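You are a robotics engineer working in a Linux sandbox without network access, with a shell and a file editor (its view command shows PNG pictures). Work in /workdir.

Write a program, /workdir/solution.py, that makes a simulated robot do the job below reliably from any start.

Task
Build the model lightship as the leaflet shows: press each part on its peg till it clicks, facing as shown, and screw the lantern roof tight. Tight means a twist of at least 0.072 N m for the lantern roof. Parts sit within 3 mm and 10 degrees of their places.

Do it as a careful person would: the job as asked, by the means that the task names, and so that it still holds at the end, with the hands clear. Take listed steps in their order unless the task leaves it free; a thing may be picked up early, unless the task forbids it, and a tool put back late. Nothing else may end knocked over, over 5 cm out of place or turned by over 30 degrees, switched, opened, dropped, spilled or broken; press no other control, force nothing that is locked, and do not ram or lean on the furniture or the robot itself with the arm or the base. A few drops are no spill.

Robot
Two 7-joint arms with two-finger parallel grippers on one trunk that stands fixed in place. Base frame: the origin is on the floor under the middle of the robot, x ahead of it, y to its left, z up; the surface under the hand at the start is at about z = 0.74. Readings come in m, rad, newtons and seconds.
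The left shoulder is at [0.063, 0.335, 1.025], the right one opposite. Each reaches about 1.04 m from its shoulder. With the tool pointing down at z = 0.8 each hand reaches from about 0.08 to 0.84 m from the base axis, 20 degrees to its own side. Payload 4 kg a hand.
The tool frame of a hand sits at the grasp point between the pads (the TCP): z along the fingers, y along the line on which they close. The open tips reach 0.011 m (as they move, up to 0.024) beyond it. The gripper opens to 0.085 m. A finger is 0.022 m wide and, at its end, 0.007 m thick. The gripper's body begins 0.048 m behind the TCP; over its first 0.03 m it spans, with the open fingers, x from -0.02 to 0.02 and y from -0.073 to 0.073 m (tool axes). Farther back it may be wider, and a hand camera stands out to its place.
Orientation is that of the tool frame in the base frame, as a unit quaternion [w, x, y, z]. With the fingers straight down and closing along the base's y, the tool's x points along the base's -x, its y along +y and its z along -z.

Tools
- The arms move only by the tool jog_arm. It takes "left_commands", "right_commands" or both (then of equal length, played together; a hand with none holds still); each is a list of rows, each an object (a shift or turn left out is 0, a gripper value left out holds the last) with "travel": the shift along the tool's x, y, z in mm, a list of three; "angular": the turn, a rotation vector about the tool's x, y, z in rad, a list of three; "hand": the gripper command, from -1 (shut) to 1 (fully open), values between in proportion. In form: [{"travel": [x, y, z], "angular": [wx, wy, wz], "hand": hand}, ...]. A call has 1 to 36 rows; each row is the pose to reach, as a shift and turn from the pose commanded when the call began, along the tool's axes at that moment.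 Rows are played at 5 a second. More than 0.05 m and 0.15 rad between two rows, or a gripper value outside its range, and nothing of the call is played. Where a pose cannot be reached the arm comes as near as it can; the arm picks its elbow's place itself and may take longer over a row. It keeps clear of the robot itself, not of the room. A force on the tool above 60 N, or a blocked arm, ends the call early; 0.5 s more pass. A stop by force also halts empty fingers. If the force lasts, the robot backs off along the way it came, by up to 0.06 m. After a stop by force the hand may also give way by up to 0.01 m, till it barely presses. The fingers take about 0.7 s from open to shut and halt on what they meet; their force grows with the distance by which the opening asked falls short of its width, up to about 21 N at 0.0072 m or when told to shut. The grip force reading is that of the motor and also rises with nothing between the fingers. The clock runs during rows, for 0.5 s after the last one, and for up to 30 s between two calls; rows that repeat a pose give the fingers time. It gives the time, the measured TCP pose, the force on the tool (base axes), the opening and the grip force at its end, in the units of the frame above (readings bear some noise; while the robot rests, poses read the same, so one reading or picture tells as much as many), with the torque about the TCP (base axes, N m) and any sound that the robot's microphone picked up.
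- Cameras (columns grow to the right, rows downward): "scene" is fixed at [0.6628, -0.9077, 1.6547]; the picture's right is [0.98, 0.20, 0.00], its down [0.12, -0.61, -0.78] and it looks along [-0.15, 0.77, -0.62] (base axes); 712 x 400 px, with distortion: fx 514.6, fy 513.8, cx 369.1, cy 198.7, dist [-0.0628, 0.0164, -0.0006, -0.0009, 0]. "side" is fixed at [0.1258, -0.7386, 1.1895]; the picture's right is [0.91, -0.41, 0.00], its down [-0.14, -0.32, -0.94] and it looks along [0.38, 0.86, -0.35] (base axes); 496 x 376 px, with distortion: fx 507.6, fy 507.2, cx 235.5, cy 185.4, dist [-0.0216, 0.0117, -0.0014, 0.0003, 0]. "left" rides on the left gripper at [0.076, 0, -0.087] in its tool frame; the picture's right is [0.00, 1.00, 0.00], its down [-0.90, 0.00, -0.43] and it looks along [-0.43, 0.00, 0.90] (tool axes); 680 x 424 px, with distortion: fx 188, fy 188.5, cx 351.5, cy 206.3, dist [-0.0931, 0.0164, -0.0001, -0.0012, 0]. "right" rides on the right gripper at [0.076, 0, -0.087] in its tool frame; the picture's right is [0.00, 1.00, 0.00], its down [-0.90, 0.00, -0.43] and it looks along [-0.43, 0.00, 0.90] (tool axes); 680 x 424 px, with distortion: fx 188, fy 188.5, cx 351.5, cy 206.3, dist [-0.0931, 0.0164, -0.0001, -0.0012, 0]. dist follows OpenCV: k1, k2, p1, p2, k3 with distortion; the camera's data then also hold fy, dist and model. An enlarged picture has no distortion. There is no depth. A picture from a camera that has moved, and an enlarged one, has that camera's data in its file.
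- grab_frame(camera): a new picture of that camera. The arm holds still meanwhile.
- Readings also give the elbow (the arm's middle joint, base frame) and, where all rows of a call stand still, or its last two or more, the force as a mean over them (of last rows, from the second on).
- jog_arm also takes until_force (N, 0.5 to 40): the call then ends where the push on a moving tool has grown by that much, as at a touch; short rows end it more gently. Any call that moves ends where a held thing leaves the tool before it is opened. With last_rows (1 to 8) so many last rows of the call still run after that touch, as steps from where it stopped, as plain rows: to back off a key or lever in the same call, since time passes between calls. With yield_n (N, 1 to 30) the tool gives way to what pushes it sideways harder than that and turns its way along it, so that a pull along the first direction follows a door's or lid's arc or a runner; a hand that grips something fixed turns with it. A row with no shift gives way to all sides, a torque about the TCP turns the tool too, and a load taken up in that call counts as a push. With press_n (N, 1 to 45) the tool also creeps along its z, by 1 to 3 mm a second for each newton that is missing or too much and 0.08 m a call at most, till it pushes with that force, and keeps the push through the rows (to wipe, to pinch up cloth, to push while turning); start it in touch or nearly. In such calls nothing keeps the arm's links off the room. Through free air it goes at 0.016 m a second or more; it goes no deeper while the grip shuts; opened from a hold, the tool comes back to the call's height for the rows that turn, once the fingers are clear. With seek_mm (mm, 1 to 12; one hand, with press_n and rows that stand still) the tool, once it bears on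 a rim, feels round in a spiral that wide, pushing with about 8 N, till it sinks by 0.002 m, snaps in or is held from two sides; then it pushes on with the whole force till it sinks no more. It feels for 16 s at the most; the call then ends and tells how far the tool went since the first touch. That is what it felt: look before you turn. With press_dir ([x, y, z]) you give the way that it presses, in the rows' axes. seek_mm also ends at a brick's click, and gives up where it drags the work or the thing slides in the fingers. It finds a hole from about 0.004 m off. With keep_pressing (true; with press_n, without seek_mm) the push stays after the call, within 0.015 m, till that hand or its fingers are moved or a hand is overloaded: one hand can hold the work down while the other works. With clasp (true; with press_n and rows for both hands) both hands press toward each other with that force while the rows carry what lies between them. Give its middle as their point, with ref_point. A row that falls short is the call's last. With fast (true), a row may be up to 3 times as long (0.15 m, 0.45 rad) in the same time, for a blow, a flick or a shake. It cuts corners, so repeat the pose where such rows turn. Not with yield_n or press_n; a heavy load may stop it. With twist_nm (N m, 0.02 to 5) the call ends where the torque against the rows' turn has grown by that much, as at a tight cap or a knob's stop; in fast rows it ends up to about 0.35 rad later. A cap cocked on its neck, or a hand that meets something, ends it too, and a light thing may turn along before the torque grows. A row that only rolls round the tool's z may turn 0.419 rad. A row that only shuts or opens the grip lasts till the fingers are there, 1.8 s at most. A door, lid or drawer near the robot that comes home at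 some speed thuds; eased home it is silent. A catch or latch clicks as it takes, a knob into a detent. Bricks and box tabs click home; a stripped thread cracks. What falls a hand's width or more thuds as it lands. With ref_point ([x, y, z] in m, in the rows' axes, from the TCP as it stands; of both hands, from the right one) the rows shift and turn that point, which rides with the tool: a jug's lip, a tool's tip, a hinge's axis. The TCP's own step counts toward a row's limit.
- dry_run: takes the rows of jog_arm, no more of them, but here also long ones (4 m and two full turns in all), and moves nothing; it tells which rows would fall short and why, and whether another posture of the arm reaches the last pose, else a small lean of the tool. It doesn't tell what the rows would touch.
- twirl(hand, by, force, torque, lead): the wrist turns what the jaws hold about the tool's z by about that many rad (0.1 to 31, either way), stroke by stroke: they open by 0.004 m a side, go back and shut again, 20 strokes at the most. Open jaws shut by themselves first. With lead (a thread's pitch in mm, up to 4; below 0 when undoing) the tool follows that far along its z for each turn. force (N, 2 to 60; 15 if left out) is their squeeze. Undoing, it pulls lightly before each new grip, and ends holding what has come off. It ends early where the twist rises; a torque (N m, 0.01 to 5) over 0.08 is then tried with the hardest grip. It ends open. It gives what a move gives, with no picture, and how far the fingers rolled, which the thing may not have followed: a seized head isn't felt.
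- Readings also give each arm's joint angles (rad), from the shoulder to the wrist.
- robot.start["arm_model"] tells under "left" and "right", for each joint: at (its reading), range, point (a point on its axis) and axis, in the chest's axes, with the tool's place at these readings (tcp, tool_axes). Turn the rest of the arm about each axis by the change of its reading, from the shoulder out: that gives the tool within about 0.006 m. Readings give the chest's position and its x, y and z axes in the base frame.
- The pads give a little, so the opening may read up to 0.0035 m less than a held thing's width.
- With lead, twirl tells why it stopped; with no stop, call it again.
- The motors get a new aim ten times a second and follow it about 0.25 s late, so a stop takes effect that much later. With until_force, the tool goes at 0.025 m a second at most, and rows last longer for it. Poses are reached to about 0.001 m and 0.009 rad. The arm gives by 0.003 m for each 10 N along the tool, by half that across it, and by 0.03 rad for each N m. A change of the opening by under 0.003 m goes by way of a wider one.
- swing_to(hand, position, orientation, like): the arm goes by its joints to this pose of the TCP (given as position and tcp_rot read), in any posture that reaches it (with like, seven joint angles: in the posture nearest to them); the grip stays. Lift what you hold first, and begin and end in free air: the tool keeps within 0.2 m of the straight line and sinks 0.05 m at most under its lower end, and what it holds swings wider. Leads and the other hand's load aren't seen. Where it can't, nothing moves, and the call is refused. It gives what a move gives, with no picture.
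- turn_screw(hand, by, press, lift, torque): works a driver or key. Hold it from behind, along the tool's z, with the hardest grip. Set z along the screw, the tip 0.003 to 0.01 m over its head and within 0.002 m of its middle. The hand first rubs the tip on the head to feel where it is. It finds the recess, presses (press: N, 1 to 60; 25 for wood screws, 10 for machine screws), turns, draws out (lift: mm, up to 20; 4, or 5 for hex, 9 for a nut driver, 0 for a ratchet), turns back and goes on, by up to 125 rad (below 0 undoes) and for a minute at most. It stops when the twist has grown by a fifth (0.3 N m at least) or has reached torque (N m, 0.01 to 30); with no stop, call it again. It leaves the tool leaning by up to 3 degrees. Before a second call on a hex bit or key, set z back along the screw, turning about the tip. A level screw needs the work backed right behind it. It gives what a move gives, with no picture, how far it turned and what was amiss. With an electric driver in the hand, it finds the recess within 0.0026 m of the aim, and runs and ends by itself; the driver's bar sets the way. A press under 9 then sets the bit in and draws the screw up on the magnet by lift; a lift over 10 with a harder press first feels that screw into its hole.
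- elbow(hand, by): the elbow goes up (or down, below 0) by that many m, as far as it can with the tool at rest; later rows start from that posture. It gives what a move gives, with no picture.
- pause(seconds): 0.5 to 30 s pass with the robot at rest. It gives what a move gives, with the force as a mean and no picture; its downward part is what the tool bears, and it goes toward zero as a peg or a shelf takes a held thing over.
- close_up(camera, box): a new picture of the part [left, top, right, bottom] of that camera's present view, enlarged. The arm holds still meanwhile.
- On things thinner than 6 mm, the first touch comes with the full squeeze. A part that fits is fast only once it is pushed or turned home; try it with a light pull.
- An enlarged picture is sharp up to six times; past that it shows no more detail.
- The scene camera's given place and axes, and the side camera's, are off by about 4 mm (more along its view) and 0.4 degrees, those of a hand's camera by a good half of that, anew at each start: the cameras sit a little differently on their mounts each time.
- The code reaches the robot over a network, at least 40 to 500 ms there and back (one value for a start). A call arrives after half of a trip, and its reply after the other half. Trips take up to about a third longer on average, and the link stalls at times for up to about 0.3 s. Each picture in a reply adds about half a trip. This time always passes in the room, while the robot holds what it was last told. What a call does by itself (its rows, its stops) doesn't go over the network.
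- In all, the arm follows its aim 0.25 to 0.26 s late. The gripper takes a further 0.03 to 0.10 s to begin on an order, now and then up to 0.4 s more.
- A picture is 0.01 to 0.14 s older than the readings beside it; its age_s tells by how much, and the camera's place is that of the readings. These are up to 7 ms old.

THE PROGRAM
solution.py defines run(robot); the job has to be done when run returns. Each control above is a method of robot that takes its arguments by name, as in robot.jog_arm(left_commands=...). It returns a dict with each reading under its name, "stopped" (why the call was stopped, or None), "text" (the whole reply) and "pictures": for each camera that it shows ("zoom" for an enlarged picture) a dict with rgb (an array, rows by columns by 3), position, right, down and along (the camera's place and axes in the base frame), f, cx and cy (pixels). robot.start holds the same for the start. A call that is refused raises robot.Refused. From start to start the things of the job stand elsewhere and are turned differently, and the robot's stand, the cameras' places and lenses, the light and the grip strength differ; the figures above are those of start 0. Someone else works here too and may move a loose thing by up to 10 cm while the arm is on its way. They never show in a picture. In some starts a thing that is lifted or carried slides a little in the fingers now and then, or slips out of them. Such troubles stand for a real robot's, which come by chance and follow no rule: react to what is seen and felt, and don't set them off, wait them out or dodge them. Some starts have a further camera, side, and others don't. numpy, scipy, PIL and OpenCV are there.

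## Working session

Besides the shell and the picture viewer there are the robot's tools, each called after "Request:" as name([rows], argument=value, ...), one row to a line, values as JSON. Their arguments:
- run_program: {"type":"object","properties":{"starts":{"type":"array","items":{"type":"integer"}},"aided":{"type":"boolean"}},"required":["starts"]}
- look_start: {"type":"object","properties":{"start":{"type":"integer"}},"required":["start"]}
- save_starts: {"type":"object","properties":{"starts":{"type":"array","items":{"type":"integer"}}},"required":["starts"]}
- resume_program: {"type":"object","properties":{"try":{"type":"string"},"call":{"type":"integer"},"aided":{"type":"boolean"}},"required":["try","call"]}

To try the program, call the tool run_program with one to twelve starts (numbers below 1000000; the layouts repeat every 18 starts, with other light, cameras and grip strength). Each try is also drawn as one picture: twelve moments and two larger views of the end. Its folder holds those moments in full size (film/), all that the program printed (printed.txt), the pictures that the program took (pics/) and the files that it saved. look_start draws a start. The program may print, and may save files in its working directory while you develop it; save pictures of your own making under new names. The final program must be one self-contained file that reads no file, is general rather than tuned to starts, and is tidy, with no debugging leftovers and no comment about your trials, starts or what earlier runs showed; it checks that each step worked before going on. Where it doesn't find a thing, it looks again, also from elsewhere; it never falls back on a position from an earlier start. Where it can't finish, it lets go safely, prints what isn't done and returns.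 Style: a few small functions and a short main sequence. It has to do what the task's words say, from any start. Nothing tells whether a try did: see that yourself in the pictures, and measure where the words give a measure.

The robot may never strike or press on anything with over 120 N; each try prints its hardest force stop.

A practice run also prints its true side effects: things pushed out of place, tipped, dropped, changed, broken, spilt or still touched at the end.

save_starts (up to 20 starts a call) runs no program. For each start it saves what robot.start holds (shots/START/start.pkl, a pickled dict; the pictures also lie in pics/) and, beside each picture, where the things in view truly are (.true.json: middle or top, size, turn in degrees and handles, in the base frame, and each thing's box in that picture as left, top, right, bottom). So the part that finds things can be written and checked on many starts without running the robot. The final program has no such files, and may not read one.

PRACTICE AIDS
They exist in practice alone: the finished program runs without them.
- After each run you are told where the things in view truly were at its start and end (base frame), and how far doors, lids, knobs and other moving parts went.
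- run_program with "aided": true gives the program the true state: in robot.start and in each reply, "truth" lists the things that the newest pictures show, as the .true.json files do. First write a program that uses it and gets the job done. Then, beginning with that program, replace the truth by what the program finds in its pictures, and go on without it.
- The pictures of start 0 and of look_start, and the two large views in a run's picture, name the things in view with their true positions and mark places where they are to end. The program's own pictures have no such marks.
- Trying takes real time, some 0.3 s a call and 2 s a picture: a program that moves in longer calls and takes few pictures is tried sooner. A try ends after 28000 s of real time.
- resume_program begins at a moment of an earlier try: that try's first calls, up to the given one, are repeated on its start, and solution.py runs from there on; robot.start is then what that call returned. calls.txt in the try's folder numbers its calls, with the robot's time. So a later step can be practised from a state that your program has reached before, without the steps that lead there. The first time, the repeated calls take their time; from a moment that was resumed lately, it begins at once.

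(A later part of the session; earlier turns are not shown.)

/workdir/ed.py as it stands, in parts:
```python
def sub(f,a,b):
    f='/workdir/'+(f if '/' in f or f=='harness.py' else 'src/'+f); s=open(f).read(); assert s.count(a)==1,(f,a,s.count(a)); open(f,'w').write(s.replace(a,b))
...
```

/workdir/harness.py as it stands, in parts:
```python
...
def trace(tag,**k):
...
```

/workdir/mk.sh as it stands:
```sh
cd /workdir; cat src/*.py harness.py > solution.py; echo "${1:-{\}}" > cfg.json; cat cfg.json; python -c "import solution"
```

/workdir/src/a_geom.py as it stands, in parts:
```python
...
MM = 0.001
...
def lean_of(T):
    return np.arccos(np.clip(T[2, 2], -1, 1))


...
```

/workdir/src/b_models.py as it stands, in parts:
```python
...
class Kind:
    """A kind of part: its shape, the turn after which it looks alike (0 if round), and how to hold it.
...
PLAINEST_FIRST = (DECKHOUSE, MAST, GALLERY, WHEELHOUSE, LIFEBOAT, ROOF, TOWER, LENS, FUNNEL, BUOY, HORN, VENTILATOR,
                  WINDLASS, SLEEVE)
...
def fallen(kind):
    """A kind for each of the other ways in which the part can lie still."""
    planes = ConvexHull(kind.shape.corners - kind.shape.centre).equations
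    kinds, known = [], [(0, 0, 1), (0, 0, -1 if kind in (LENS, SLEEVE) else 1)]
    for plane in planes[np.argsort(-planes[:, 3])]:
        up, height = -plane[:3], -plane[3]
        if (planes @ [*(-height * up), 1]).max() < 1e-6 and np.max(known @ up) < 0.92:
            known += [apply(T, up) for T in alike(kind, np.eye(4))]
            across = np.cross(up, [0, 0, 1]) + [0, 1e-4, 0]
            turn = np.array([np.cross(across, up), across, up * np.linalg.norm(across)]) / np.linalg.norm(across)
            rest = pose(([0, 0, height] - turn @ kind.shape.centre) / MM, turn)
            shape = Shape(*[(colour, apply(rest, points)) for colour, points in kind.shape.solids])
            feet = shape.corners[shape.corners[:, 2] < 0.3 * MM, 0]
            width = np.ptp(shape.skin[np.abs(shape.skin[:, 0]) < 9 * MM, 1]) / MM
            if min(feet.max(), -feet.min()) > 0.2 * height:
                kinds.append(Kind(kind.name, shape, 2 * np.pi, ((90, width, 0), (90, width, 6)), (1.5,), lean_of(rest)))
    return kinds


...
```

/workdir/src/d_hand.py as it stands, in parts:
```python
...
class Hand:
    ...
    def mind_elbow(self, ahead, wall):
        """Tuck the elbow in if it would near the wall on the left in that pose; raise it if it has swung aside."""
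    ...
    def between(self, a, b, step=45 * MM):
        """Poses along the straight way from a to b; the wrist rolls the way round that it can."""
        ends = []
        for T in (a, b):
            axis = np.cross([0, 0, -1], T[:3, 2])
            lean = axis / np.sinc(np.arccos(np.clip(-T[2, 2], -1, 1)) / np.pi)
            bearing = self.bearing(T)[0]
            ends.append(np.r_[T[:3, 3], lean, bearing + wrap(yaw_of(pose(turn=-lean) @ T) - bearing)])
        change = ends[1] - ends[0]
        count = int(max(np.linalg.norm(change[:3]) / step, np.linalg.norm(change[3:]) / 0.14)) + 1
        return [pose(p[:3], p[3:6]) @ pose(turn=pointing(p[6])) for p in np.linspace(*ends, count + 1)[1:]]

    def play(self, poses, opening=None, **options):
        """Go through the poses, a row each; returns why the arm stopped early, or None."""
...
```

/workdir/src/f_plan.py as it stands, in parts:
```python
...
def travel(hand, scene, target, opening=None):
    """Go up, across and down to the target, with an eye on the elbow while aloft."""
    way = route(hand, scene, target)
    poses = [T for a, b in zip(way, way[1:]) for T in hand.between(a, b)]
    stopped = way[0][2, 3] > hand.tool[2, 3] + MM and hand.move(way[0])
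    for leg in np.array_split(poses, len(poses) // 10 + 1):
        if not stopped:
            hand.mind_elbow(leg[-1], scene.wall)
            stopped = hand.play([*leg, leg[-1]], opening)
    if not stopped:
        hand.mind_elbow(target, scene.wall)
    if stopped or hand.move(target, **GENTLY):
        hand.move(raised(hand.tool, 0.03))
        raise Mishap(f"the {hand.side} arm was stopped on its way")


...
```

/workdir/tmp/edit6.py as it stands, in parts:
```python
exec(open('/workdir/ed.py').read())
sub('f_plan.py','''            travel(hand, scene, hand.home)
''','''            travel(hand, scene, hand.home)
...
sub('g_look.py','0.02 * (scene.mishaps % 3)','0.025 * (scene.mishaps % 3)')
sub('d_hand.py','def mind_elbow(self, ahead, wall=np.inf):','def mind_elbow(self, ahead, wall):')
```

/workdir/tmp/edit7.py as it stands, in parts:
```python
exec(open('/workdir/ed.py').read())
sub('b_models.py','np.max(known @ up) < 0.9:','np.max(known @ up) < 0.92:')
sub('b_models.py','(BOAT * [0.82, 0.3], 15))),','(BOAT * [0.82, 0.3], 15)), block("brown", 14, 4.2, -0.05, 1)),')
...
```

```bash
cd /workdir && cut -c1-260 runs/023_start41/printed.txt | head -90
```

```text
   finds 0.47 mast [542.5 -238.7 746.0] 0.37 ('mast', 0) [594.0 -237.9 740.0] 0.35 ('mast', 0) [593.9 -238.2 746.0] 0.28 mast [542.6 -238.3 740.0]
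   finds 0.60 railed gallery [446.5 -199.6 740.0] 0.55 ('railed gallery', 0) [446.4 -199.5 740.0]
   finds 0.80 lifeboat [587.4 399.7 740.0] 0.36 ('lifeboat', 1) [587.1 403.1 740.0] 0.34 ('lifeboat', 0) [588.5 400.8 740.0] 0.26 lifeboat [576.2 295.2 740.0]
   finds 0.42 ('light tower', 0) [364.2 44.9 740.0]
   finds 0.64 ('beacon lens', 0) [387.8 -1.6 740.0] 0.24 beacon lens [390.8 -1.3 740.0] 0.17 ('beacon lens', 0) [743.9 274.2 740.0] 0.14 beacon lens [743.7 270.8 740.0]
   finds 0.36 ('funnel', 0) [745.1 286.9 740.0]
   finds 0.47 ('buoy', 0) [504.0 -85.5 740.0] 0.16 buoy [509.5 -82.1 740.0]
   finds 0.35 ('fog horn', 0) [319.5 243.4 740.0] 0.24 ('fog horn', 2) [318.5 242.3 740.0] 0.23 ('fog horn', 1) [317.3 240.4 740.0] 0.17 ('fog horn', 3) [318.9 244.0 740.0]
   finds 0.48 ventilator [340.1 259.6 740.0] 0.46 ('ventilator', 1) [463.2 85.1 740.0] 0.34 ('ventilator', 0) [463.6 85.3 740.0] 0.31 ('ventilator', 4) [463.4 84.7 740.0]
   finds 0.18 lantern sleeve [934.6 -425.6 740.0] 0.13 lantern sleeve [798.3 -451.4 740.0]
   scene ship [604.7 36.6] -87.7 wall 0.478 missing [] fallen [(('mast', 0), '[594.0 -237.9 740.0]'), (('light tower', 0), '[364.2 44.9 740.0]'), (('beacon lens', 0), '[387.8 -1.6 740.0]'), (('funnel', 0), '[745.1 286.9 740.0]'), (('buoy', 0), '[504.0 -85.5 74
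######### buoy
== -1 buoy call 325 t 558.8 real 425 left RELAY cost 22.5 tilt 0.0 w [17.9 31.9] head 33.6 -120.0 at [504.0 -85.5]
   pre 0.51(106) 0.40 0.25 0.13(106) d [-0.5 -1.3] -0.1
   grip [17.5] off [-0.1 0.7 -0.7] F [-0.3, 0.1, 0.2]
   load d [-0.2 0.6 0.0] [0.0 0.0 -7.2] like 0.58 open [17.5]
   down None [-0.6 -0.3 16.8] F [-0.2, 0.7, 0.2]  
== -1 buoy call 345 t 633.5 real 494 left RELAY cost 17.4 tilt 40.0 w [17.9 31.9] head 60.0 -150.0 at [380.0 -89.4]
   pre 0.54(106) 0.28 0.22(106) 0.18 d [5.0 10.0] 179.2
== -1 buoy call 352 t 653.0 real 572 left RELAY cost 22.5 tilt 0.0 w [17.9 31.9] head -120.8 0.0 at [385.0 -79.4]
   pre 0.48(106) 0.20 0.10 0.09(106) d [0.3 1.2] 0.0
   grip [17.4] off [0.4 -0.1 0.2] F [-0.1, 0.4, -0.5]
   load d [-0.0 -0.4 0.0] [-0.0 0.0 -9.2] like 0.52 open [17.4]
   down None [-0.1 -0.6 -0.6] F [-0.1, 0.1, -0.6]  
== -1 buoy call 374 t 735.9 real 644 left RELAY cost 17.1 tilt 40.0 w [17.9 31.9] head -0.0 -150.0 at [379.9 -90.6]
   pre 0.50(106) 0.31(106) 0.22 0.21 d [0.0 0.9] -0.4
   ! 381 jog_arm stopped in row 1 (left hand): the held thing left the tool; the commanded pose is now the measured one {'heard': 'thud'}
   grip [0.3] off [-0.6 0.7 -1.9] F [0.3, 0.3, -0.2]
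mishap the fingers missed the buoy
######### ventilator
== -1 ventilator call 383 t 763.6 real 675 left RELAY cost 21.4 tilt 24.0 w [15.9 22.9] head -82.3 30.0 at [463.2 85.1]
   pre 0.45(90) 0.32 0.29(90) 0.21(90) d [0.4 -0.3] 0.3 vs true [-0.3 0.7 1.1] 90.0 TILT 90
   grip [14.2] off [-0.1 0.2 0.1] F [0.0, 0.4, 0.4]
   load d [0.4 -0.9 0.0] [0.0 -0.0 54.6] like 0.42 open [14.2] vs true [-1.2 0.1 1.1] 90.1 TILT 93
   ! 399 elbow  {'left hand out of reach, approached as far as the arm can': 'row 1'}
   down None [-0.5 0.0 0.5] F [0.1, -0.8, 1.3]  thud
== -1 ventilator call 406 t 841.3 real 763 left final cost 8.6 tilt 0.0 w [13.0 27.0] head -138.0 -87.7 at [340.1 259.6]
   ! 410 jog_arm stopped in row 7 (left hand): the arm was blocked (upper arm on something outside); the commanded pose is now the measured one {'the left upper arm leant on something, up to 33 N': ''}
mishap the left arm was stopped on its way
######### beacon lens
== -1 beacon lens call 411 t 853.6 real 886
mishap no beacon lens is in sight and in reach
######### railed gallery
== -1 railed gallery call 411 t 853.6 real 886 right final cost 0.7 tilt 0.0 w [46.0 60.0] head 15.0 32.3 at [446.5 -199.6]
   tuck elbow y 0.431 -> 0.379 call 412
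   pre 0.57 0.44(180) d [-0.6 -0.4] -0.0 vs true [-0.1 1.0 -0.4]
STANDS
######### funnel
== -1 funnel call 420 t 903.1 real 1023 left RELAY cost 16.6 tilt 0.0 w [18.9 32.9] head 90.8 -60.0 at [745.1 286.9]
   pre 0.34(90) 0.12(90) 0.11(180) 0.09 d [0.0 -0.4] 0.1 vs true [0.1 1.3 -0.5] 89.9 TILT 90
   grip [18.9] off [0.0 -0.9 0.4] F [0.1, 0.0, -0.5]
   load d [-0.6 -1.0 0.0] [-0.0 0.0 10.8] like 0.38 open [18.9] vs true [0.1 0.7 -0.5] 88.5 TILT 90
   down None [0.2 1.2 -0.8] F [-0.3, 0.9, -0.1]  thud
== -1 funnel call 445 t 993.7 real 1117 left RELAY cost 11.2 tilt 32.0 w [18.9 32.9] head -60.0 30.0 at [471.2 20.4]
   pre 0.41(90) 0.10(180) 0.09(180) 0.08 d [0.6 -0.5] -0.1 vs true [0.7 0.1 0.5] 89.9 TILT 90
   grip [18.6] off [-0.4 0.4 -0.2] F [-0.4, 0.0, 0.4]
   load d [-1.1 0.1 0.0] [-0.0 0.3 0.8] like 0.54 open [18.6] vs true [-0.8 1.1 -0.5] 89.9 TILT 90
REFUSED jog_arm row 1 steps farther than a row can; nothing moved
Traceback (most recent call last):
  File "solution.py", line 1574, in run
    if 'exp' in CTX: exec(open(CTX['exp']).read(),globals()); experiment(robot,hands,scene)
                                                              ~~~~~~~~~~^^^^^^^^^^^^^^^^^^^
  File "<string>", line 24, in experiment
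  File "<string>", line 16, in stand
  File "solution.py", line 1430, in fetch_next
    set_down(hand, scene, [move.goal])
    ~~~~~~~~^^^^^^^^^^^^^^^^^^^^^^^^^^
  File "solution.py", line 1259, in set_down
    travel(hand, scene, raised(goal, 0.05) @ inverse(hand.held))
    ~~~~~~^^^^^^^^^^^^^^^^^^^^^^^^^^^^^^^^^^^^^^^^^^^^^^^^^^^^^^
  File "solution.py", line 1105, in travel
    stopped = hand.play([*leg, leg[-1]], opening)
  File "solution.py", line 721, in play
    if self.note(self.robot.jog_arm(**{self.side + "_commands": rows}, **options)):
                 ~~~~~~~~~~~~~~~~~~^^^^^^^^^^^^^^^^^^^^^^^^^^^^^^^^^^^^^^^^^^^^^^
  File "solution.py", line 1489, in call
    try: rep=getattr(s.r,name)(**kw); CTX[name]=CTX.get(name,0)+time.time()-t0
             ~~~~~~~~~~~~~~~~~^^^^^^
Refused: row 1 steps farther than a row can; nothing moved

calls 457 t 1029.5 real 1159 cpu 746 {'jog_arm': 323, 'close_up': 52, 'pause': 23, 'twirl': 0, 'swing_to': 22, 'elbow': 2} max elbow y 0.4316
```

View /workdir/runs/023_start41/film.png

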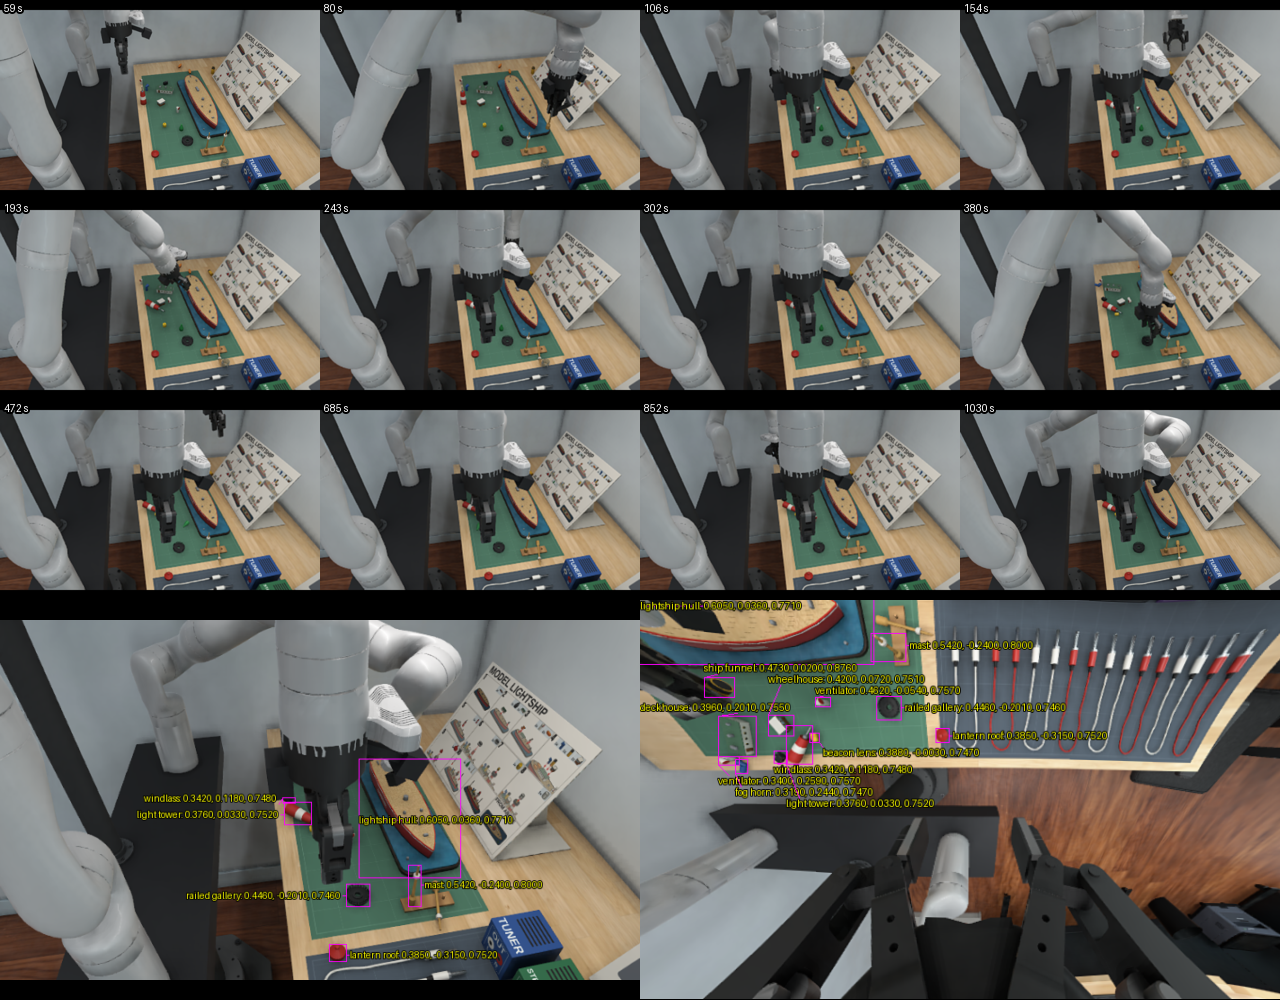

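```bash
cd /workdir && cat > tmp/c1.py <<'E'
import pickle,sys,numpy as np
d=pickle.load(open(f'runs/{sys.argv[1]}/trace.pkl','rb'))
n0=int(sys.argv[2])
for i,(n,kw,r) in enumerate(d['calls']):
    c=i+1+n0
    if any(int(a)<=c<=int(b) for a,b in (x.split('-') for x in sys.argv[3:])):
        if 'left_position' not in r: print(c,n,str(r)[:100] if n!='close_up' else ''); continue
        rows=kw.get('left_commands') or kw.get('right_commands') or []
        print(c,n,len(rows),'pos',r['left_position'],'q',r['left_joint angles'],'elb',r['left_elbow'],(r['stopped'] or '')[:60], np.round(rows[0]['travel']) if rows else '',np.round(rows[0]['angular'],2) if rows else '')
E
python tmp/c1.py 023_start41 288 393-412 450-457
```

```text
393 close_up 
394 jog_arm 4 pos [0.4648, 0.0735, 0.7892] q [0.627, 0.932, -0.197, 1.374, 0.438, 1.23, 0.431] elb [0.3348, 0.1367, 1.2776]  [-3. -0. -6.] [-0.  0. -0.]
395 jog_arm 4 pos [0.4674, 0.0736, 0.8943] q [0.611, 0.789, -0.222, 1.285, 0.401, 1.447, 0.515] elb [0.309, 0.1644, 1.3216]  [-14.  -0. -32.] [-0.  0.  0.]
396 jog_arm 8 pos [0.4218, -0.0076, 0.9022] q [0.794, 0.562, -0.136, 1.614, 0.353, 0.972, -0.126] elb [0.2237, 0.1749, 1.3813]  [13. 16. -9.] [ 0.    0.1  -0.03]
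397 jog_arm 8 pos [0.435, -0.0391, 0.8981] q [1.349, 0.738, 0.3, 1.569, 0.611, 1.028, -1.295] elb [0.1272, 0.0529, 1.3353]  [ 7. -1.  1.] [ 0.07  0.   -0.11]
398 jog_arm 7 pos [0.4441, -0.0648, 0.8948] q [1.641, 1.059, 0.614, 1.44, 0.649, 1.138, -2.108] elb [0.0411, -0.0366, 1.2265]  [2. 4. 0.] [ 0.04  0.06 -0.11]
399 elbow 0 pos [0.4444, -0.0648, 0.8944] q [1.431, 0.993, 0.22, 1.429, 0.942, 1.321, -2.299] elb [0.1146, -0.0186, 1.2545]   
400 jog_arm 17 pos [0.4447, -0.0629, 0.8172] q [1.424, 1.141, 0.211, 1.403, 0.946, 1.265, -2.414] elb [0.1208, -0.0472, 1.2016]  [-4.  0.  2.] [ 0.  0. -0.]
401 pause 0 pos [0.4447, -0.063, 0.8175] q [1.424, 1.14, 0.211, 1.407, 0.948, 1.262, -2.414] elb [0.1208, -0.0472, 1.2016]   
402 close_up 
403 jog_arm 21 pos [0.4447, -0.0642, 0.7759] q [1.426, 1.227, 0.213, 1.368, 0.942, 1.236, -2.454] elb [0.121, -0.0613, 1.1646]  [-2.  0.  1.] [-0. -0.  0.]
404 jog_arm 9 pos [0.444, -0.0648, 0.769] q [1.428, 1.241, 0.215, 1.361, 0.939, 1.234, -2.461] elb [0.1219, -0.0636, 1.1606] stopped in row 6 (left hand): the force on the tool changed  [-2. -0.  1.] [-0. -0.  0.]
405 jog_arm 1 pos [0.444, -0.0647, 0.769] q [1.428, 1.241, 0.215, 1.361, 0.939, 1.234, -2.461] elb [0.1219, -0.0636, 1.1606]  [ 0.  0. -0.] [0. 0. 0.]
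406 jog_arm 5 pos [0.4448, -0.0642, 0.8196] q [1.431, 1.138, 0.222, 1.403, 0.939, 1.258, -2.403] elb [0.1195, -0.0489, 1.1988]  [11. -1. -5.] [-0.  0. -0.]
407 jog_arm 3 pos [0.445, -0.0657, 0.8856] q [1.436, 1.012, 0.23, 1.426, 0.935, 1.307, -2.314] elb [0.1123, -0.0256, 1.2483]  [ 31.  -2. -14.] [-0. -0. -0.]
408 jog_arm 9 pos [0.4102, 0.0521, 0.8892] q [1.117, 0.611, -0.056, 1.904, 0.953, 1.028, -1.332] elb [0.1708, 0.1158, 1.3735]  [  2. -16.   3.] [-0.   -0.05  0.13]
409 jog_arm 9 pos [0.3757, 0.164, 0.8885] q [0.328, 0.354, -0.56, 2.169, 0.803, 0.782, 0.059] elb [0.1986, 0.2919, 1.4219]  [-10.  -7.   3.] [-0.04 -0.02  0.13]
410 jog_arm 8 pos [0.3517, 0.2388, 0.8934] q [-0.55, 0.454, -1.201, 2.199, 0.684, 0.857, 1.147] elb [0.205, 0.4316, 1.4072] stopped in row 7 (left hand): the arm was blocked (upper arm [-15.   3.   0.] [-0.04  0.03  0.12]
411 jog_arm 2 pos [0.3513, 0.238, 0.923] q [-0.644, 0.403, -1.297, 2.147, 0.592, 0.935, 1.237] elb [0.1806, 0.4312, 1.4116]  [ -2.  -1. -30.] [-0.  0.  0.]
412 swing_to 0 pos [0.3514, 0.2375, 0.9232] q [-0.44, 0.243, -0.949, 2.15, 0.367, 0.834, 1.496] elb [0.145, 0.3785, 1.4348]   
450 close_up 
451 jog_arm 14 pos [0.4751, 0.0141, 0.7682] q [0.688, 1.23, -0.175, 0.806, 0.305, 1.669, 0.195] elb [0.3703, 0.0838, 1.1663]  [3. 0. 3.] [ 0. -0.  0.]
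452 jog_arm 1 pos [0.4751, 0.014, 0.7683] q [0.688, 1.229, -0.175, 0.806, 0.305, 1.669, 0.195] elb [0.3703, 0.0838, 1.1663]  [0. 0. 0.] [0. 0. 0.]
453 pause 0 pos [0.4751, 0.014, 0.7684] q [0.688, 1.229, -0.175, 0.806, 0.305, 1.669, 0.195] elb [0.3703, 0.0838, 1.1663]   
454 close_up 
455 jog_arm 4 pos [0.4757, 0.0135, 0.7891] q [0.688, 1.201, -0.176, 0.799, 0.304, 1.702, 0.202] elb [0.3642, 0.0843, 1.1754]  [-4. -0. -6.] [-0. -0. -0.]
456 jog_arm 4 pos [0.4768, 0.014, 0.8951] q [0.689, 1.087, -0.176, 0.702, 0.295, 1.906, 0.251] elb [0.35, 0.0961, 1.2189]  [-19.  -0. -30.] [-0. -0. -0.]
457 jog_arm {'refused': 'row 1 steps farther than a row can; nothing moved'}
```

```bash
cd /workdir && tail -n1 runs/021_start4*/printed.txt; cat ed.py; grep -v "^   \(pre\|grip\|load\|swing\|ship\|above (0, 0)\|push 6 .*free $\|after\|push 10 .*snap$\)" runs/021_start42/printed.txt | cut -c1-200
```

```text
==> runs/021_start41/printed.txt <==
calls 571 t 1241.7 real 1947 cpu 316 {'jog_arm': 1128, 'close_up': 196, 'pause': 104, 'twirl': 185, 'swing_to': 15, 'elbow': 2} max elbow y 0.4251

==> runs/021_start42/printed.txt <==
calls 545 t 1150.4 real 1796 cpu 229 {'jog_arm': 1103, 'close_up': 162, 'pause': 107, 'twirl': 175, 'swing_to': 17, 'elbow': 1} max elbow y 0.3718
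def sub(f,a,b):
    f='/workdir/'+(f if '/' in f or f=='harness.py' else 'src/'+f); s=open(f).read(); assert s.count(a)==1,(f,a,s.count(a)); open(f,'w').write(s.replace(a,b))
def span(f,a,b,new):
    f='/workdir/'+(f if '/' in f or f=='harness.py' else 'src/'+f); s=open(f).read(); i=s.index(a); j=s.index(b,i+1) if b else len(s); open(f,'w').write(s[:i]+new+s[j:])
   located 0.63
   scene ship [681.9 28.4] -87.2 wall 0.478 missing [] fallen [] t 59.2 real 206
== 0 windlass call 40 t 59.2 real 223 left RELAY cost 36.6 tilt 32.0 w [26.4 33.4] head 152.5 -5.0 at [904.7 321.7]
   down None [-0.3 -0.6 -0.0] F [-0.1, -0.1, 0.7]  
== 0 windlass call 62 t 138.3 real 311 right final cost 5.1 tilt 8.0 w [16.0 30.0] head 120.0 2.8 at [469.7 139.4]
== 1 deckhouse call 88 t 191.2 real 378 left final cost 1.4 tilt 0.0 w [40.0 54.0] head -96.9 -87.1 at [524.4 55.8]
== 2 ventilator call 115 t 246.4 real 453 right final cost 2.6 tilt 8.0 w [13.6 27.6] head 45.3 2.9 at [437.1 3.9]
== 3 ventilator call 144 t 298.7 real 524 left final cost 3.3 tilt 8.0 w [13.6 27.6] head 32.5 3.0 at [726.5 285.3]
== 4 lifeboat call 174 t 354.6 real 607 left final cost 1.3 tilt 0.0 w [15.6 29.6] head 77.1 -87.1 at [555.7 247.7]
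== 5 lifeboat call 202 t 407.4 real 684 left final cost 1.3 tilt 0.0 w [15.6 29.6] head -103.8 -87.0 at [492.9 407.9]
   tuck elbow y 0.269 -> 0.223 call 204
== 6 fog horn call 225 t 451.3 real 747 left final cost 5.0 tilt 8.0 w [18.5 32.5] head 81.5 2.9 at [656.3 333.5]
   ! 230 elbow  {'left hand out of reach, approached as far as the arm can': 'row 1'}
   tap 8 left tilt 8.1 [0.2 0.4 -11.0] F [-0.6, -0.7, 1.7] snap
== 7 funnel call 256 t 512.7 real 832 left final cost 1.3 tilt 0.0 w [19.0 33.0] head -15.0 -87.1 at [535.9 157.7]
   tap 8 left tilt 8.2 [-0.3 -0.6 -9.6] F [-1.6, -0.6, 0.9] snap
== 8 wheelhouse call 282 t 562.0 real 898 left final cost 1.8 tilt 0.0 w [34.0 48.0] head 10.1 -87.2 at [705.5 394.5]
   tuck elbow y 0.232 -> 0.187 call 283
   tap 8 left tilt 8.2 [-0.5 0.3 -10.0] F [-0.5, 0.2, 0.7] snap
== 9 light tower call 312 t 618.6 real 973 left final cost 2.8 tilt 8.0 w [24.5 38.5] head -60.0 -27.2 at [446.5 248.7]
== 10 railed gallery call 337 t 661.2 real 1043 left final cost 2.9 tilt 8.0 w [46.0 60.0] head -30.0 -27.1 at [549.2 -39.0]
== 11 beacon lens call 364 t 711.8 real 1125 right final cost 6.5 tilt 8.0 w [15.6 29.6] head 15.0 32.9 at [588.4 -257.2]
== 12 lantern sleeve call 395 t 768.7 real 1222 left final cost 3.9 tilt 8.0 w [25.0 39.0] head -45.0 -27.0 at [428.8 -73.7]
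== 13 lantern roof call 429 t 827.2 real 1316 right final cost 3.7 tilt 8.0 w [29.6 43.6] head 15.0 32.9 at [513.2 -171.5]
   push 6 [0.1 0.4 2.0] F [1.1, -1.0, 0.3]  
   plumb tilt 2.8 strain 0.97 [0.492, 1.105, 0.01, 0.447, -0.007, 1.543, 0.009]
   twirl z [168.1] M [-0.02, -0.05, -0.01] {'stopped': None, 'fingers rolled': 15.359, 'strokes': 6}
   twirl z [167.4] M [0.01, 0.02, 0.01] {'stopped': 'the twist at the wrist rose to the torque asked for', 'fingers rolled': 3.368, 'strokes': 4}
== 14 buoy call 461 t 980.6 real 1562 right final cost 0.7 tilt 0.0 w [18.0 32.0] head 45.0 18.0 at [463.0 74.0]
== 15 mast call 485 t 1029.4 real 1640 left final cost 6.5 tilt 24.0 w [12.0 26.0] head -45.0 -12.1 at [644.7 -238.8]
== 16 mast call 514 t 1090.7 real 1719 right final cost 2.1 tilt 8.0 w [12.0 26.0] head 15.0 17.9 at [708.6 -238.6]
calls 545 t 1150.4 real 1796 cpu 229 {'jog_arm': 1103, 'close_up': 162, 'pause': 107, 'twirl': 175, 'swing_to': 17, 'elbow': 1} max elbow y 0.3718
```

```bash
cd /workdir && cat > tmp/ed1.py <<'E'
from ed import *
sub('d_hand.py','np.linalg.norm(change[3:]) / 0.14)','np.linalg.norm(change[3:]) / 0.12)')
sub('f_plan.py','''    for leg in np.array_split(poses, len(poses) // 10 + 1):
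        if not stopped:
            hand.mind_elbow(leg[-1], scene.wall)
            stopped = hand.play([*leg, leg[-1]], opening)
''','''    while poses and not stopped:
        hand.mind_elbow(poses[:12][-1], scene.wall)
        count = int(np.clip((scene.wall - 0.07 - hand.reply[hand.side + "_elbow"][1]) / 0.018, 3, 12))
        leg, poses = poses[:count], poses[count:]
        stopped = hand.play([*leg, leg[-1]], opening)
''')
sub('b_models.py','''            width = np.ptp(shape.skin[np.abs(shape.skin[:, 0]) < 9 * MM, 1]) / MM
            if min(feet.max(), -feet.min()) > 0.2 * height:
                kinds.append(Kind(kind.name, shape, 2 * np.pi, ((90, width, 0), (90, width, 6)), (1.5,), lean_of(rest)))
''','''            width, beyond = (np.ptp(shape.skin[np.abs(shape.skin[:, 0] / MM - x) < 9, 1]) / MM for x in (0, 15))
            grips = ((90, width, 0), (90, width, 6))[:1 + (beyond > 0.85 * width)]
            if min(feet.max(), -feet.min()) > 0.2 * height:
                kinds.append(Kind(kind.name, shape, 2 * np.pi, grips, (1.5,), lean_of(rest)))
''')
E
PYTHONPATH=. python tmp/ed1.py; bash mk.sh '{"halt":3}'; cat > tmp/e2.py <<'E'
exec(open('dev.py').read())
for k in PLAINEST_FIRST: print(k.name,[(round(np.degrees(w.lean)),[tuple(round(float(x),1) for x in g[1:]) for g in w.grips]) for w in fallen(k)])
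E
python tmp/e2.py
```

```text
{"halt":3}
deckhouse [(179, [(40.0, 0.0), (40.0, 6.0)]), (156, [(84.6, 0.0), (84.6, 6.0)]), (156, [(84.6, 0.0), (84.6, 6.0)]), (90, [(84.0, 0.0), (84.0, 6.0)]), (90, [(84.0, 0.0), (84.0, 6.0)])]
mast [(91, [(5.9, 0.0), (5.9, 6.0)])]Traceback (most recent call last):
  File "/workdir/tmp/e2.py", line 2, in <module>
    for k in PLAINEST_FIRST: print(k.name,[(round(np.degrees(w.lean)),[tuple(round(float(x),1) for x in g[1:]) for g in w.grips]) for w in fallen(k)])
                                                                                                                                           ~~~~~~^^^
  File "/workdir/src/b_models.py", line 135, in fallen
    width, beyond = (np.ptp(shape.skin[np.abs(shape.skin[:, 0] / MM - x) < 9, 1]) / MM for x in (0, 15))
    ^^^^^^^^^^^^^
  File "/workdir/src/b_models.py", line 135, in <genexpr>
    width, beyond = (np.ptp(shape.skin[np.abs(shape.skin[:, 0] / MM - x) < 9, 1]) / MM for x in (0, 15))
                     ~~~~~~^^^^^^^^^^^^^^^^^^^^^^^^^^^^^^^^^^^^^^^^^^^^^^^^^^^^^^
    return _methods._ptp(a, axis=axis, out=out, **kwargs)
           ~~~~~~~~~~~~~^^^^^^^^^^^^^^^^^^^^^^^^^^^^^^^^^
    umr_maximum(a, axis, None, out, keepdims),
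    ~~~~~~~~~~~^^^^^^^^^^^^^^^^^^^^^^^^^^^^^^
ValueError: zero-size array to reduction operation maximum which has no identity
```

```bash
cd /workdir && cat > tmp/ed1.py <<'E'
from ed import *
sub('b_models.py','''            width, beyond = (np.ptp(shape.skin[np.abs(shape.skin[:, 0] / MM - x) < 9, 1]) / MM for x in (0, 15))
''','''            x, y = shape.skin[:, :2].T / MM
            width, beyond = np.ptp(y[np.abs(x) < 9]), 2 * y[(x > 6) & (x < 15)].max(initial=0)
''')
E
PYTHONPATH=. python tmp/ed1.py; bash mk.sh '{"halt":3}'; python tmp/e2.py; cat allfake.sh; timeout 500 bash allfake.sh 2 4 2>&1 | tail -8
```

```text
{"halt":3}
deckhouse [(179, [(40.0, 0.0), (40.0, 6.0)]), (156, [(84.6, 0.0), (84.6, 6.0)]), (156, [(84.6, 0.0), (84.6, 6.0)]), (90, [(84.0, 0.0), (84.0, 6.0)]), (90, [(84.0, 0.0), (84.0, 6.0)])]
mast [(91, [(5.9, 0.0), (5.9, 6.0)])]
railed gallery [(180, [(45.8, 0.0), (45.8, 6.0)])]
wheelhouse [(180, [(34.0, 0.0), (34.0, 6.0)]), (86, [(34.0, 0.0), (34.0, 6.0)]), (86, [(26.0, 0.0), (26.0, 6.0)])]
lifeboat [(180, [(15.4, 0.0), (15.4, 6.0)]), (83, [(44.7, 0.0)])]
lantern roof [(128, [(29.5, 0.0)]), (180, [(29.6, 0.0), (29.6, 6.0)])]
light tower [(94, [(26.5, 0.0), (26.5, 6.0)])]
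beacon lens [(90, [(15.7, 0.0), (15.7, 6.0)])]
funnel [(90, [(18.9, 0.0), (18.9, 6.0)]), (180, [(19.0, 0.0)])]
buoy [(106, [(17.9, 0.0)])]
fog horn [(90, [(20.1, 0.0), (20.1, 6.0)]), (90, [(20.1, 0.0), (20.1, 6.0)]), (90, [(17.6, 0.0), (17.6, 6.0)]), (70, [(20.9, 0.0), (20.9, 6.0)]), (70, [(20.8, 0.0)])]
ventilator [(90, [(15.5, 0.0), (15.5, 6.0)]), (90, [(15.9, 0.0), (15.9, 6.0)]), (90, [(15.8, 0.0), (15.8, 6.0)]), (80, [(16.6, 0.0), (16.6, 6.0)]), (80, [(17.2, 0.0)])]
windlass [(112, [(24.0, 0.0), (24.0, 6.0)]), (90, [(16.0, 0.0)])]
lantern sleeve [(90, [(25.3, 0.0), (25.3, 6.0)])]
export OMP_NUM_THREADS=1 OPENBLAS_NUM_THREADS=1
cd /workdir; echo "$@" | tr ' ' '\n' | xargs -P2 -I{} sh -c 'python fake.py {} > tmp/fake{}.txt 2>&1'
for n in "$@"; do echo "--- $n"; grep -v "^   [a-z]" tmp/fake$n.txt | grep -B1 -v "^== .* final" | grep -v "^--" | cut -c1-400; done
--- 2
== 0 windlass call 108 t 160.9 real 8 left final cost 3.0 tilt 0.0 w [16.0 30.0] head -68.0 0.0 at [328.0 318.0]
not mounted: windlass, deckhouse, ventilator, ventilator, lifeboat, lifeboat, fog horn, funnel, wheelhouse, light tower, railed gallery, beacon lens, lantern sleeve, lantern roof, buoy, mast, mast
calls 119 t 182.6 real 8 cpu 9 {'jog_arm': 0, 'close_up': 0, 'pause': 0, 'twirl': 0, 'swing_to': 0, 'elbow': 0} max elbow y 0.3506898646989941
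--- 4
== 0 windlass call 107 t 160.4 real 6 left final cost 0.7 tilt 0.0 w [16.0 30.0] head 76.0 0.0 at [540.0 394.0]
not mounted: windlass, deckhouse, ventilator, ventilator, lifeboat, lifeboat, fog horn, funnel, wheelhouse, light tower, railed gallery, beacon lens, lantern sleeve, lantern roof, buoy, mast, mast
calls 118 t 182.5 real 6 cpu 7 {'jog_arm': 0, 'close_up': 0, 'pause': 0, 'twirl': 0, 'swing_to': 0, 'elbow': 0} max elbow y 0.36747088232019953
```

```bash
cd /workdir && head -20 tmp/fake2.txt | cut -c1-200; cat fake.py
```

```text
   scene ship [490.0 30.0] -90.0 wall 0.478 missing [] fallen [] t 64.6 real 1
== 0 windlass call 42 t 64.6 real 1 left final cost 3.0 tilt 0.0 w [16.0 30.0] head -68.0 0.0 at [328.0 318.0]
   pre 0.99 d [0.0 0.0] 0.0
== 0 windlass call 48 t 73.3 real 2 left final cost 3.0 tilt 0.0 w [16.0 30.0] head -68.0 0.0 at [328.0 318.0]
   pre 0.99 d [0.0 0.0] 0.0
== 0 windlass call 53 t 80.6 real 2 left final cost 3.0 tilt 0.0 w [16.0 30.0] head -68.0 0.0 at [328.0 318.0]
   pre 0.99 d [0.0 0.0] 0.0
== 0 windlass call 58 t 87.9 real 3 left final cost 3.0 tilt 0.0 w [16.0 30.0] head -68.0 0.0 at [328.0 318.0]
   pre 0.99 d [0.0 0.0] 0.0
== 0 windlass call 63 t 95.2 real 3 left final cost 3.0 tilt 0.0 w [16.0 30.0] head -68.0 0.0 at [328.0 318.0]
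   pre 0.99 d [0.0 0.0] 0.0
== 0 windlass call 68 t 102.5 real 4 left final cost 3.0 tilt 0.0 w [16.0 30.0] head -68.0 0.0 at [328.0 318.0]
   pre 0.99 d [0.0 0.0] 0.0
== 0 windlass call 73 t 109.8 real 4 left final cost 3.0 tilt 0.0 w [16.0 30.0] head -68.0 0.0 at [328.0 318.0]
   pre 0.99 d [0.0 0.0] 0.0
== 0 windlass call 78 t 117.1 real 5 left final cost 3.0 tilt 0.0 w [16.0 30.0] head -68.0 0.0 at [328.0 318.0]
   pre 0.99 d [0.0 0.0] 0.0
== 0 windlass call 83 t 124.4 real 5 left final cost 3.0 tilt 0.0 w [16.0 30.0] head -68.0 0.0 at [328.0 318.0]
   pre 0.99 d [0.0 0.0] 0.0
== 0 windlass call 88 t 131.7 real 6 left final cost 3.0 tilt 0.0 w [16.0 30.0] head -68.0 0.0 at [328.0 318.0]
"""kinematic stand-in to catch plain errors: python fake.py START"""
import sys,os,pickle,numpy as np
import solution as S
from solution import *
class Fake:
    class Refused(Exception): pass
    def __init__(s,n):
        s.start=pickle.load(open(f'/workdir/shots/{n}/start.pkl','rb'))
        s.T={k:Hand(s,k).tool for k in('left','right')}; s.o={k:.085 for k in s.T}; s.t=0; s.hands=None
    def rep(s,**more):
        r=dict(s.start); r['t']=round(s.t,1); r.pop('pictures'); r.pop('arm_model')
        for k,T in s.T.items():
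            q=Rotation.from_matrix(T[:3,:3]).as_quat(); r[k+'_position']=T[:3,3].tolist(); r[k+'_tcp_rot']=[q[3],*q[:3]]; r[k+'_opening']=s.o[k]
            h=HANDS[k]; r[k+'_elbow']=apply(T,[0,0,-WRIST_TO_TCP])-FOREARM*h.forearm(T)[:,0]
        return r|more
    def jog_arm(s,left_commands=None,right_commands=None,**kw):
        more={}
        for k,rows in(('left',left_commands),('right',right_commands)):
            if rows:
                assert len(rows)<=36; T0=s.T[k]; h=HANDS[k]
                for r in rows:
                    T=T0@pose(np.array(r['travel'])*MM,r['angular']); d=difference(T,s.T[k]); assert np.linalg.norm(d[:3])<.05 and np.linalg.norm(d[3:])<.15,d
                    if h.strain(T)>1.04: print('      strain',k,round(h.strain(T),2),T[:3,3].round(2))
                    s.T[k]=T; s.t+=max(.2,np.linalg.norm(d[:3])/.025 if 'until_force' in kw else 0)
                    if 'hand' in r: s.o[k]=(r['hand']+1)/2*.085 if r['hand']>-1 or not h.grasp else h.grasp.widths[0]/.65
                s.t+=.7
                if kw.get('until_force',0)>=8: more.update(heard='snap',stopped='as was asked')
        return s.rep(**more)
    def swing_to(s,hand,position,orientation,like=None):
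        s.T[hand]=pose(position,Rotation.from_quat([*orientation[1:],orientation[0]]).as_matrix()); s.t+=7; return s.rep()
    def twirl(s,**k): return s.rep(stopped='torque')
    def pause(s,seconds): s.t+=seconds+.2; return s.rep()
    def close_up(s,camera,box):
        assert 0<=box[0]<box[2]<680 and 0<=box[1]<box[3]<424,box
        C=s.T[camera]@CAMERA; k=680/(box[2]-box[0]); s.t+=.3
        return dict(pictures={'zoom':dict(rgb=np.full((423,680,3),100,'u1'),position=C[:3,3],right=C[:3,0],down=C[:3,1],along=C[:3,2],f=188*k,cx=(351.5-box[0])*k,cy=(206.3-box[1])*k)})
HANDS={}
init=Hand.__init__
def ini(h,r,side): init(h,r,side); HANDS[side]=h
Hand.__init__=ini; Hand.calibrate=lambda h,v,w:h.__dict__.update(mount=np.eye(4),cast=(0,0,0))
n=int(sys.argv[1]); d=pickle.load(open(f'/workdir/tmp/found{n}.pkl','rb'))
Scene.take_stock=lambda s,v:s.__dict__.update(unpack(d).__dict__)
S.has_swung=lambda *a:False
sw=S.sweep
S.sweep=lambda views,shape,T,*a,**k:(sw(views,shape,T,*a,**k) if QUICK else 0,T)[1]
QUICK=len(sys.argv)>2
S.likeness=lambda *a,**k:.9
sp=S.sight_part
def sight(hand,scene,part):
    S.search=lambda *a,**k:[(.9,part.pose)]; sp(hand,scene,part)
S.sight_part=sight
os.makedirs(f'/workdir/tmp/f{n}',exist_ok=True); os.chdir(f'/workdir/tmp/f{n}'); S.run(Fake(n))
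```

```bash
cd /workdir && sed -i 's/; sp(hand,scene,part)/; return sp(hand,scene,part)/' fake.py && timeout 500 bash allfake.sh 2 4 2>&1 | tail -8
```

```text
== 16 mast call 456 t 756.4 real 47 right final cost 0.0 tilt 0.0 w [12.0 26.0] head 15.0 30.0 at [506.8 -239.3]
calls 485 t 814.6 real 49 cpu 49 {'jog_arm': 2, 'close_up': 0, 'pause': 0, 'twirl': 0, 'swing_to': 0, 'elbow': 0} max elbow y 0.3721074392459611
--- 4
== 15 mast call 413 t 683.5 real 37 left final cost 2.6 tilt 0.0 w [12.0 26.0] head -45.0 -15.0 at [492.7 -188.3]
      strain left 1.07 [ 0.49 -0.19  1.02]
      strain left 1.07 [ 0.49 -0.19  1.02]
== 16 mast call 435 t 721.9 real 40 right final cost 0.0 tilt 0.0 w [12.0 26.0] head 15.0 30.0 at [556.8 -188.4]
calls 464 t 780.3 real 42 cpu 42 {'jog_arm': 2, 'close_up': 0, 'pause': 0, 'twirl': 0, 'swing_to': 0, 'elbow': 0} max elbow y 0.37612090424829986
```

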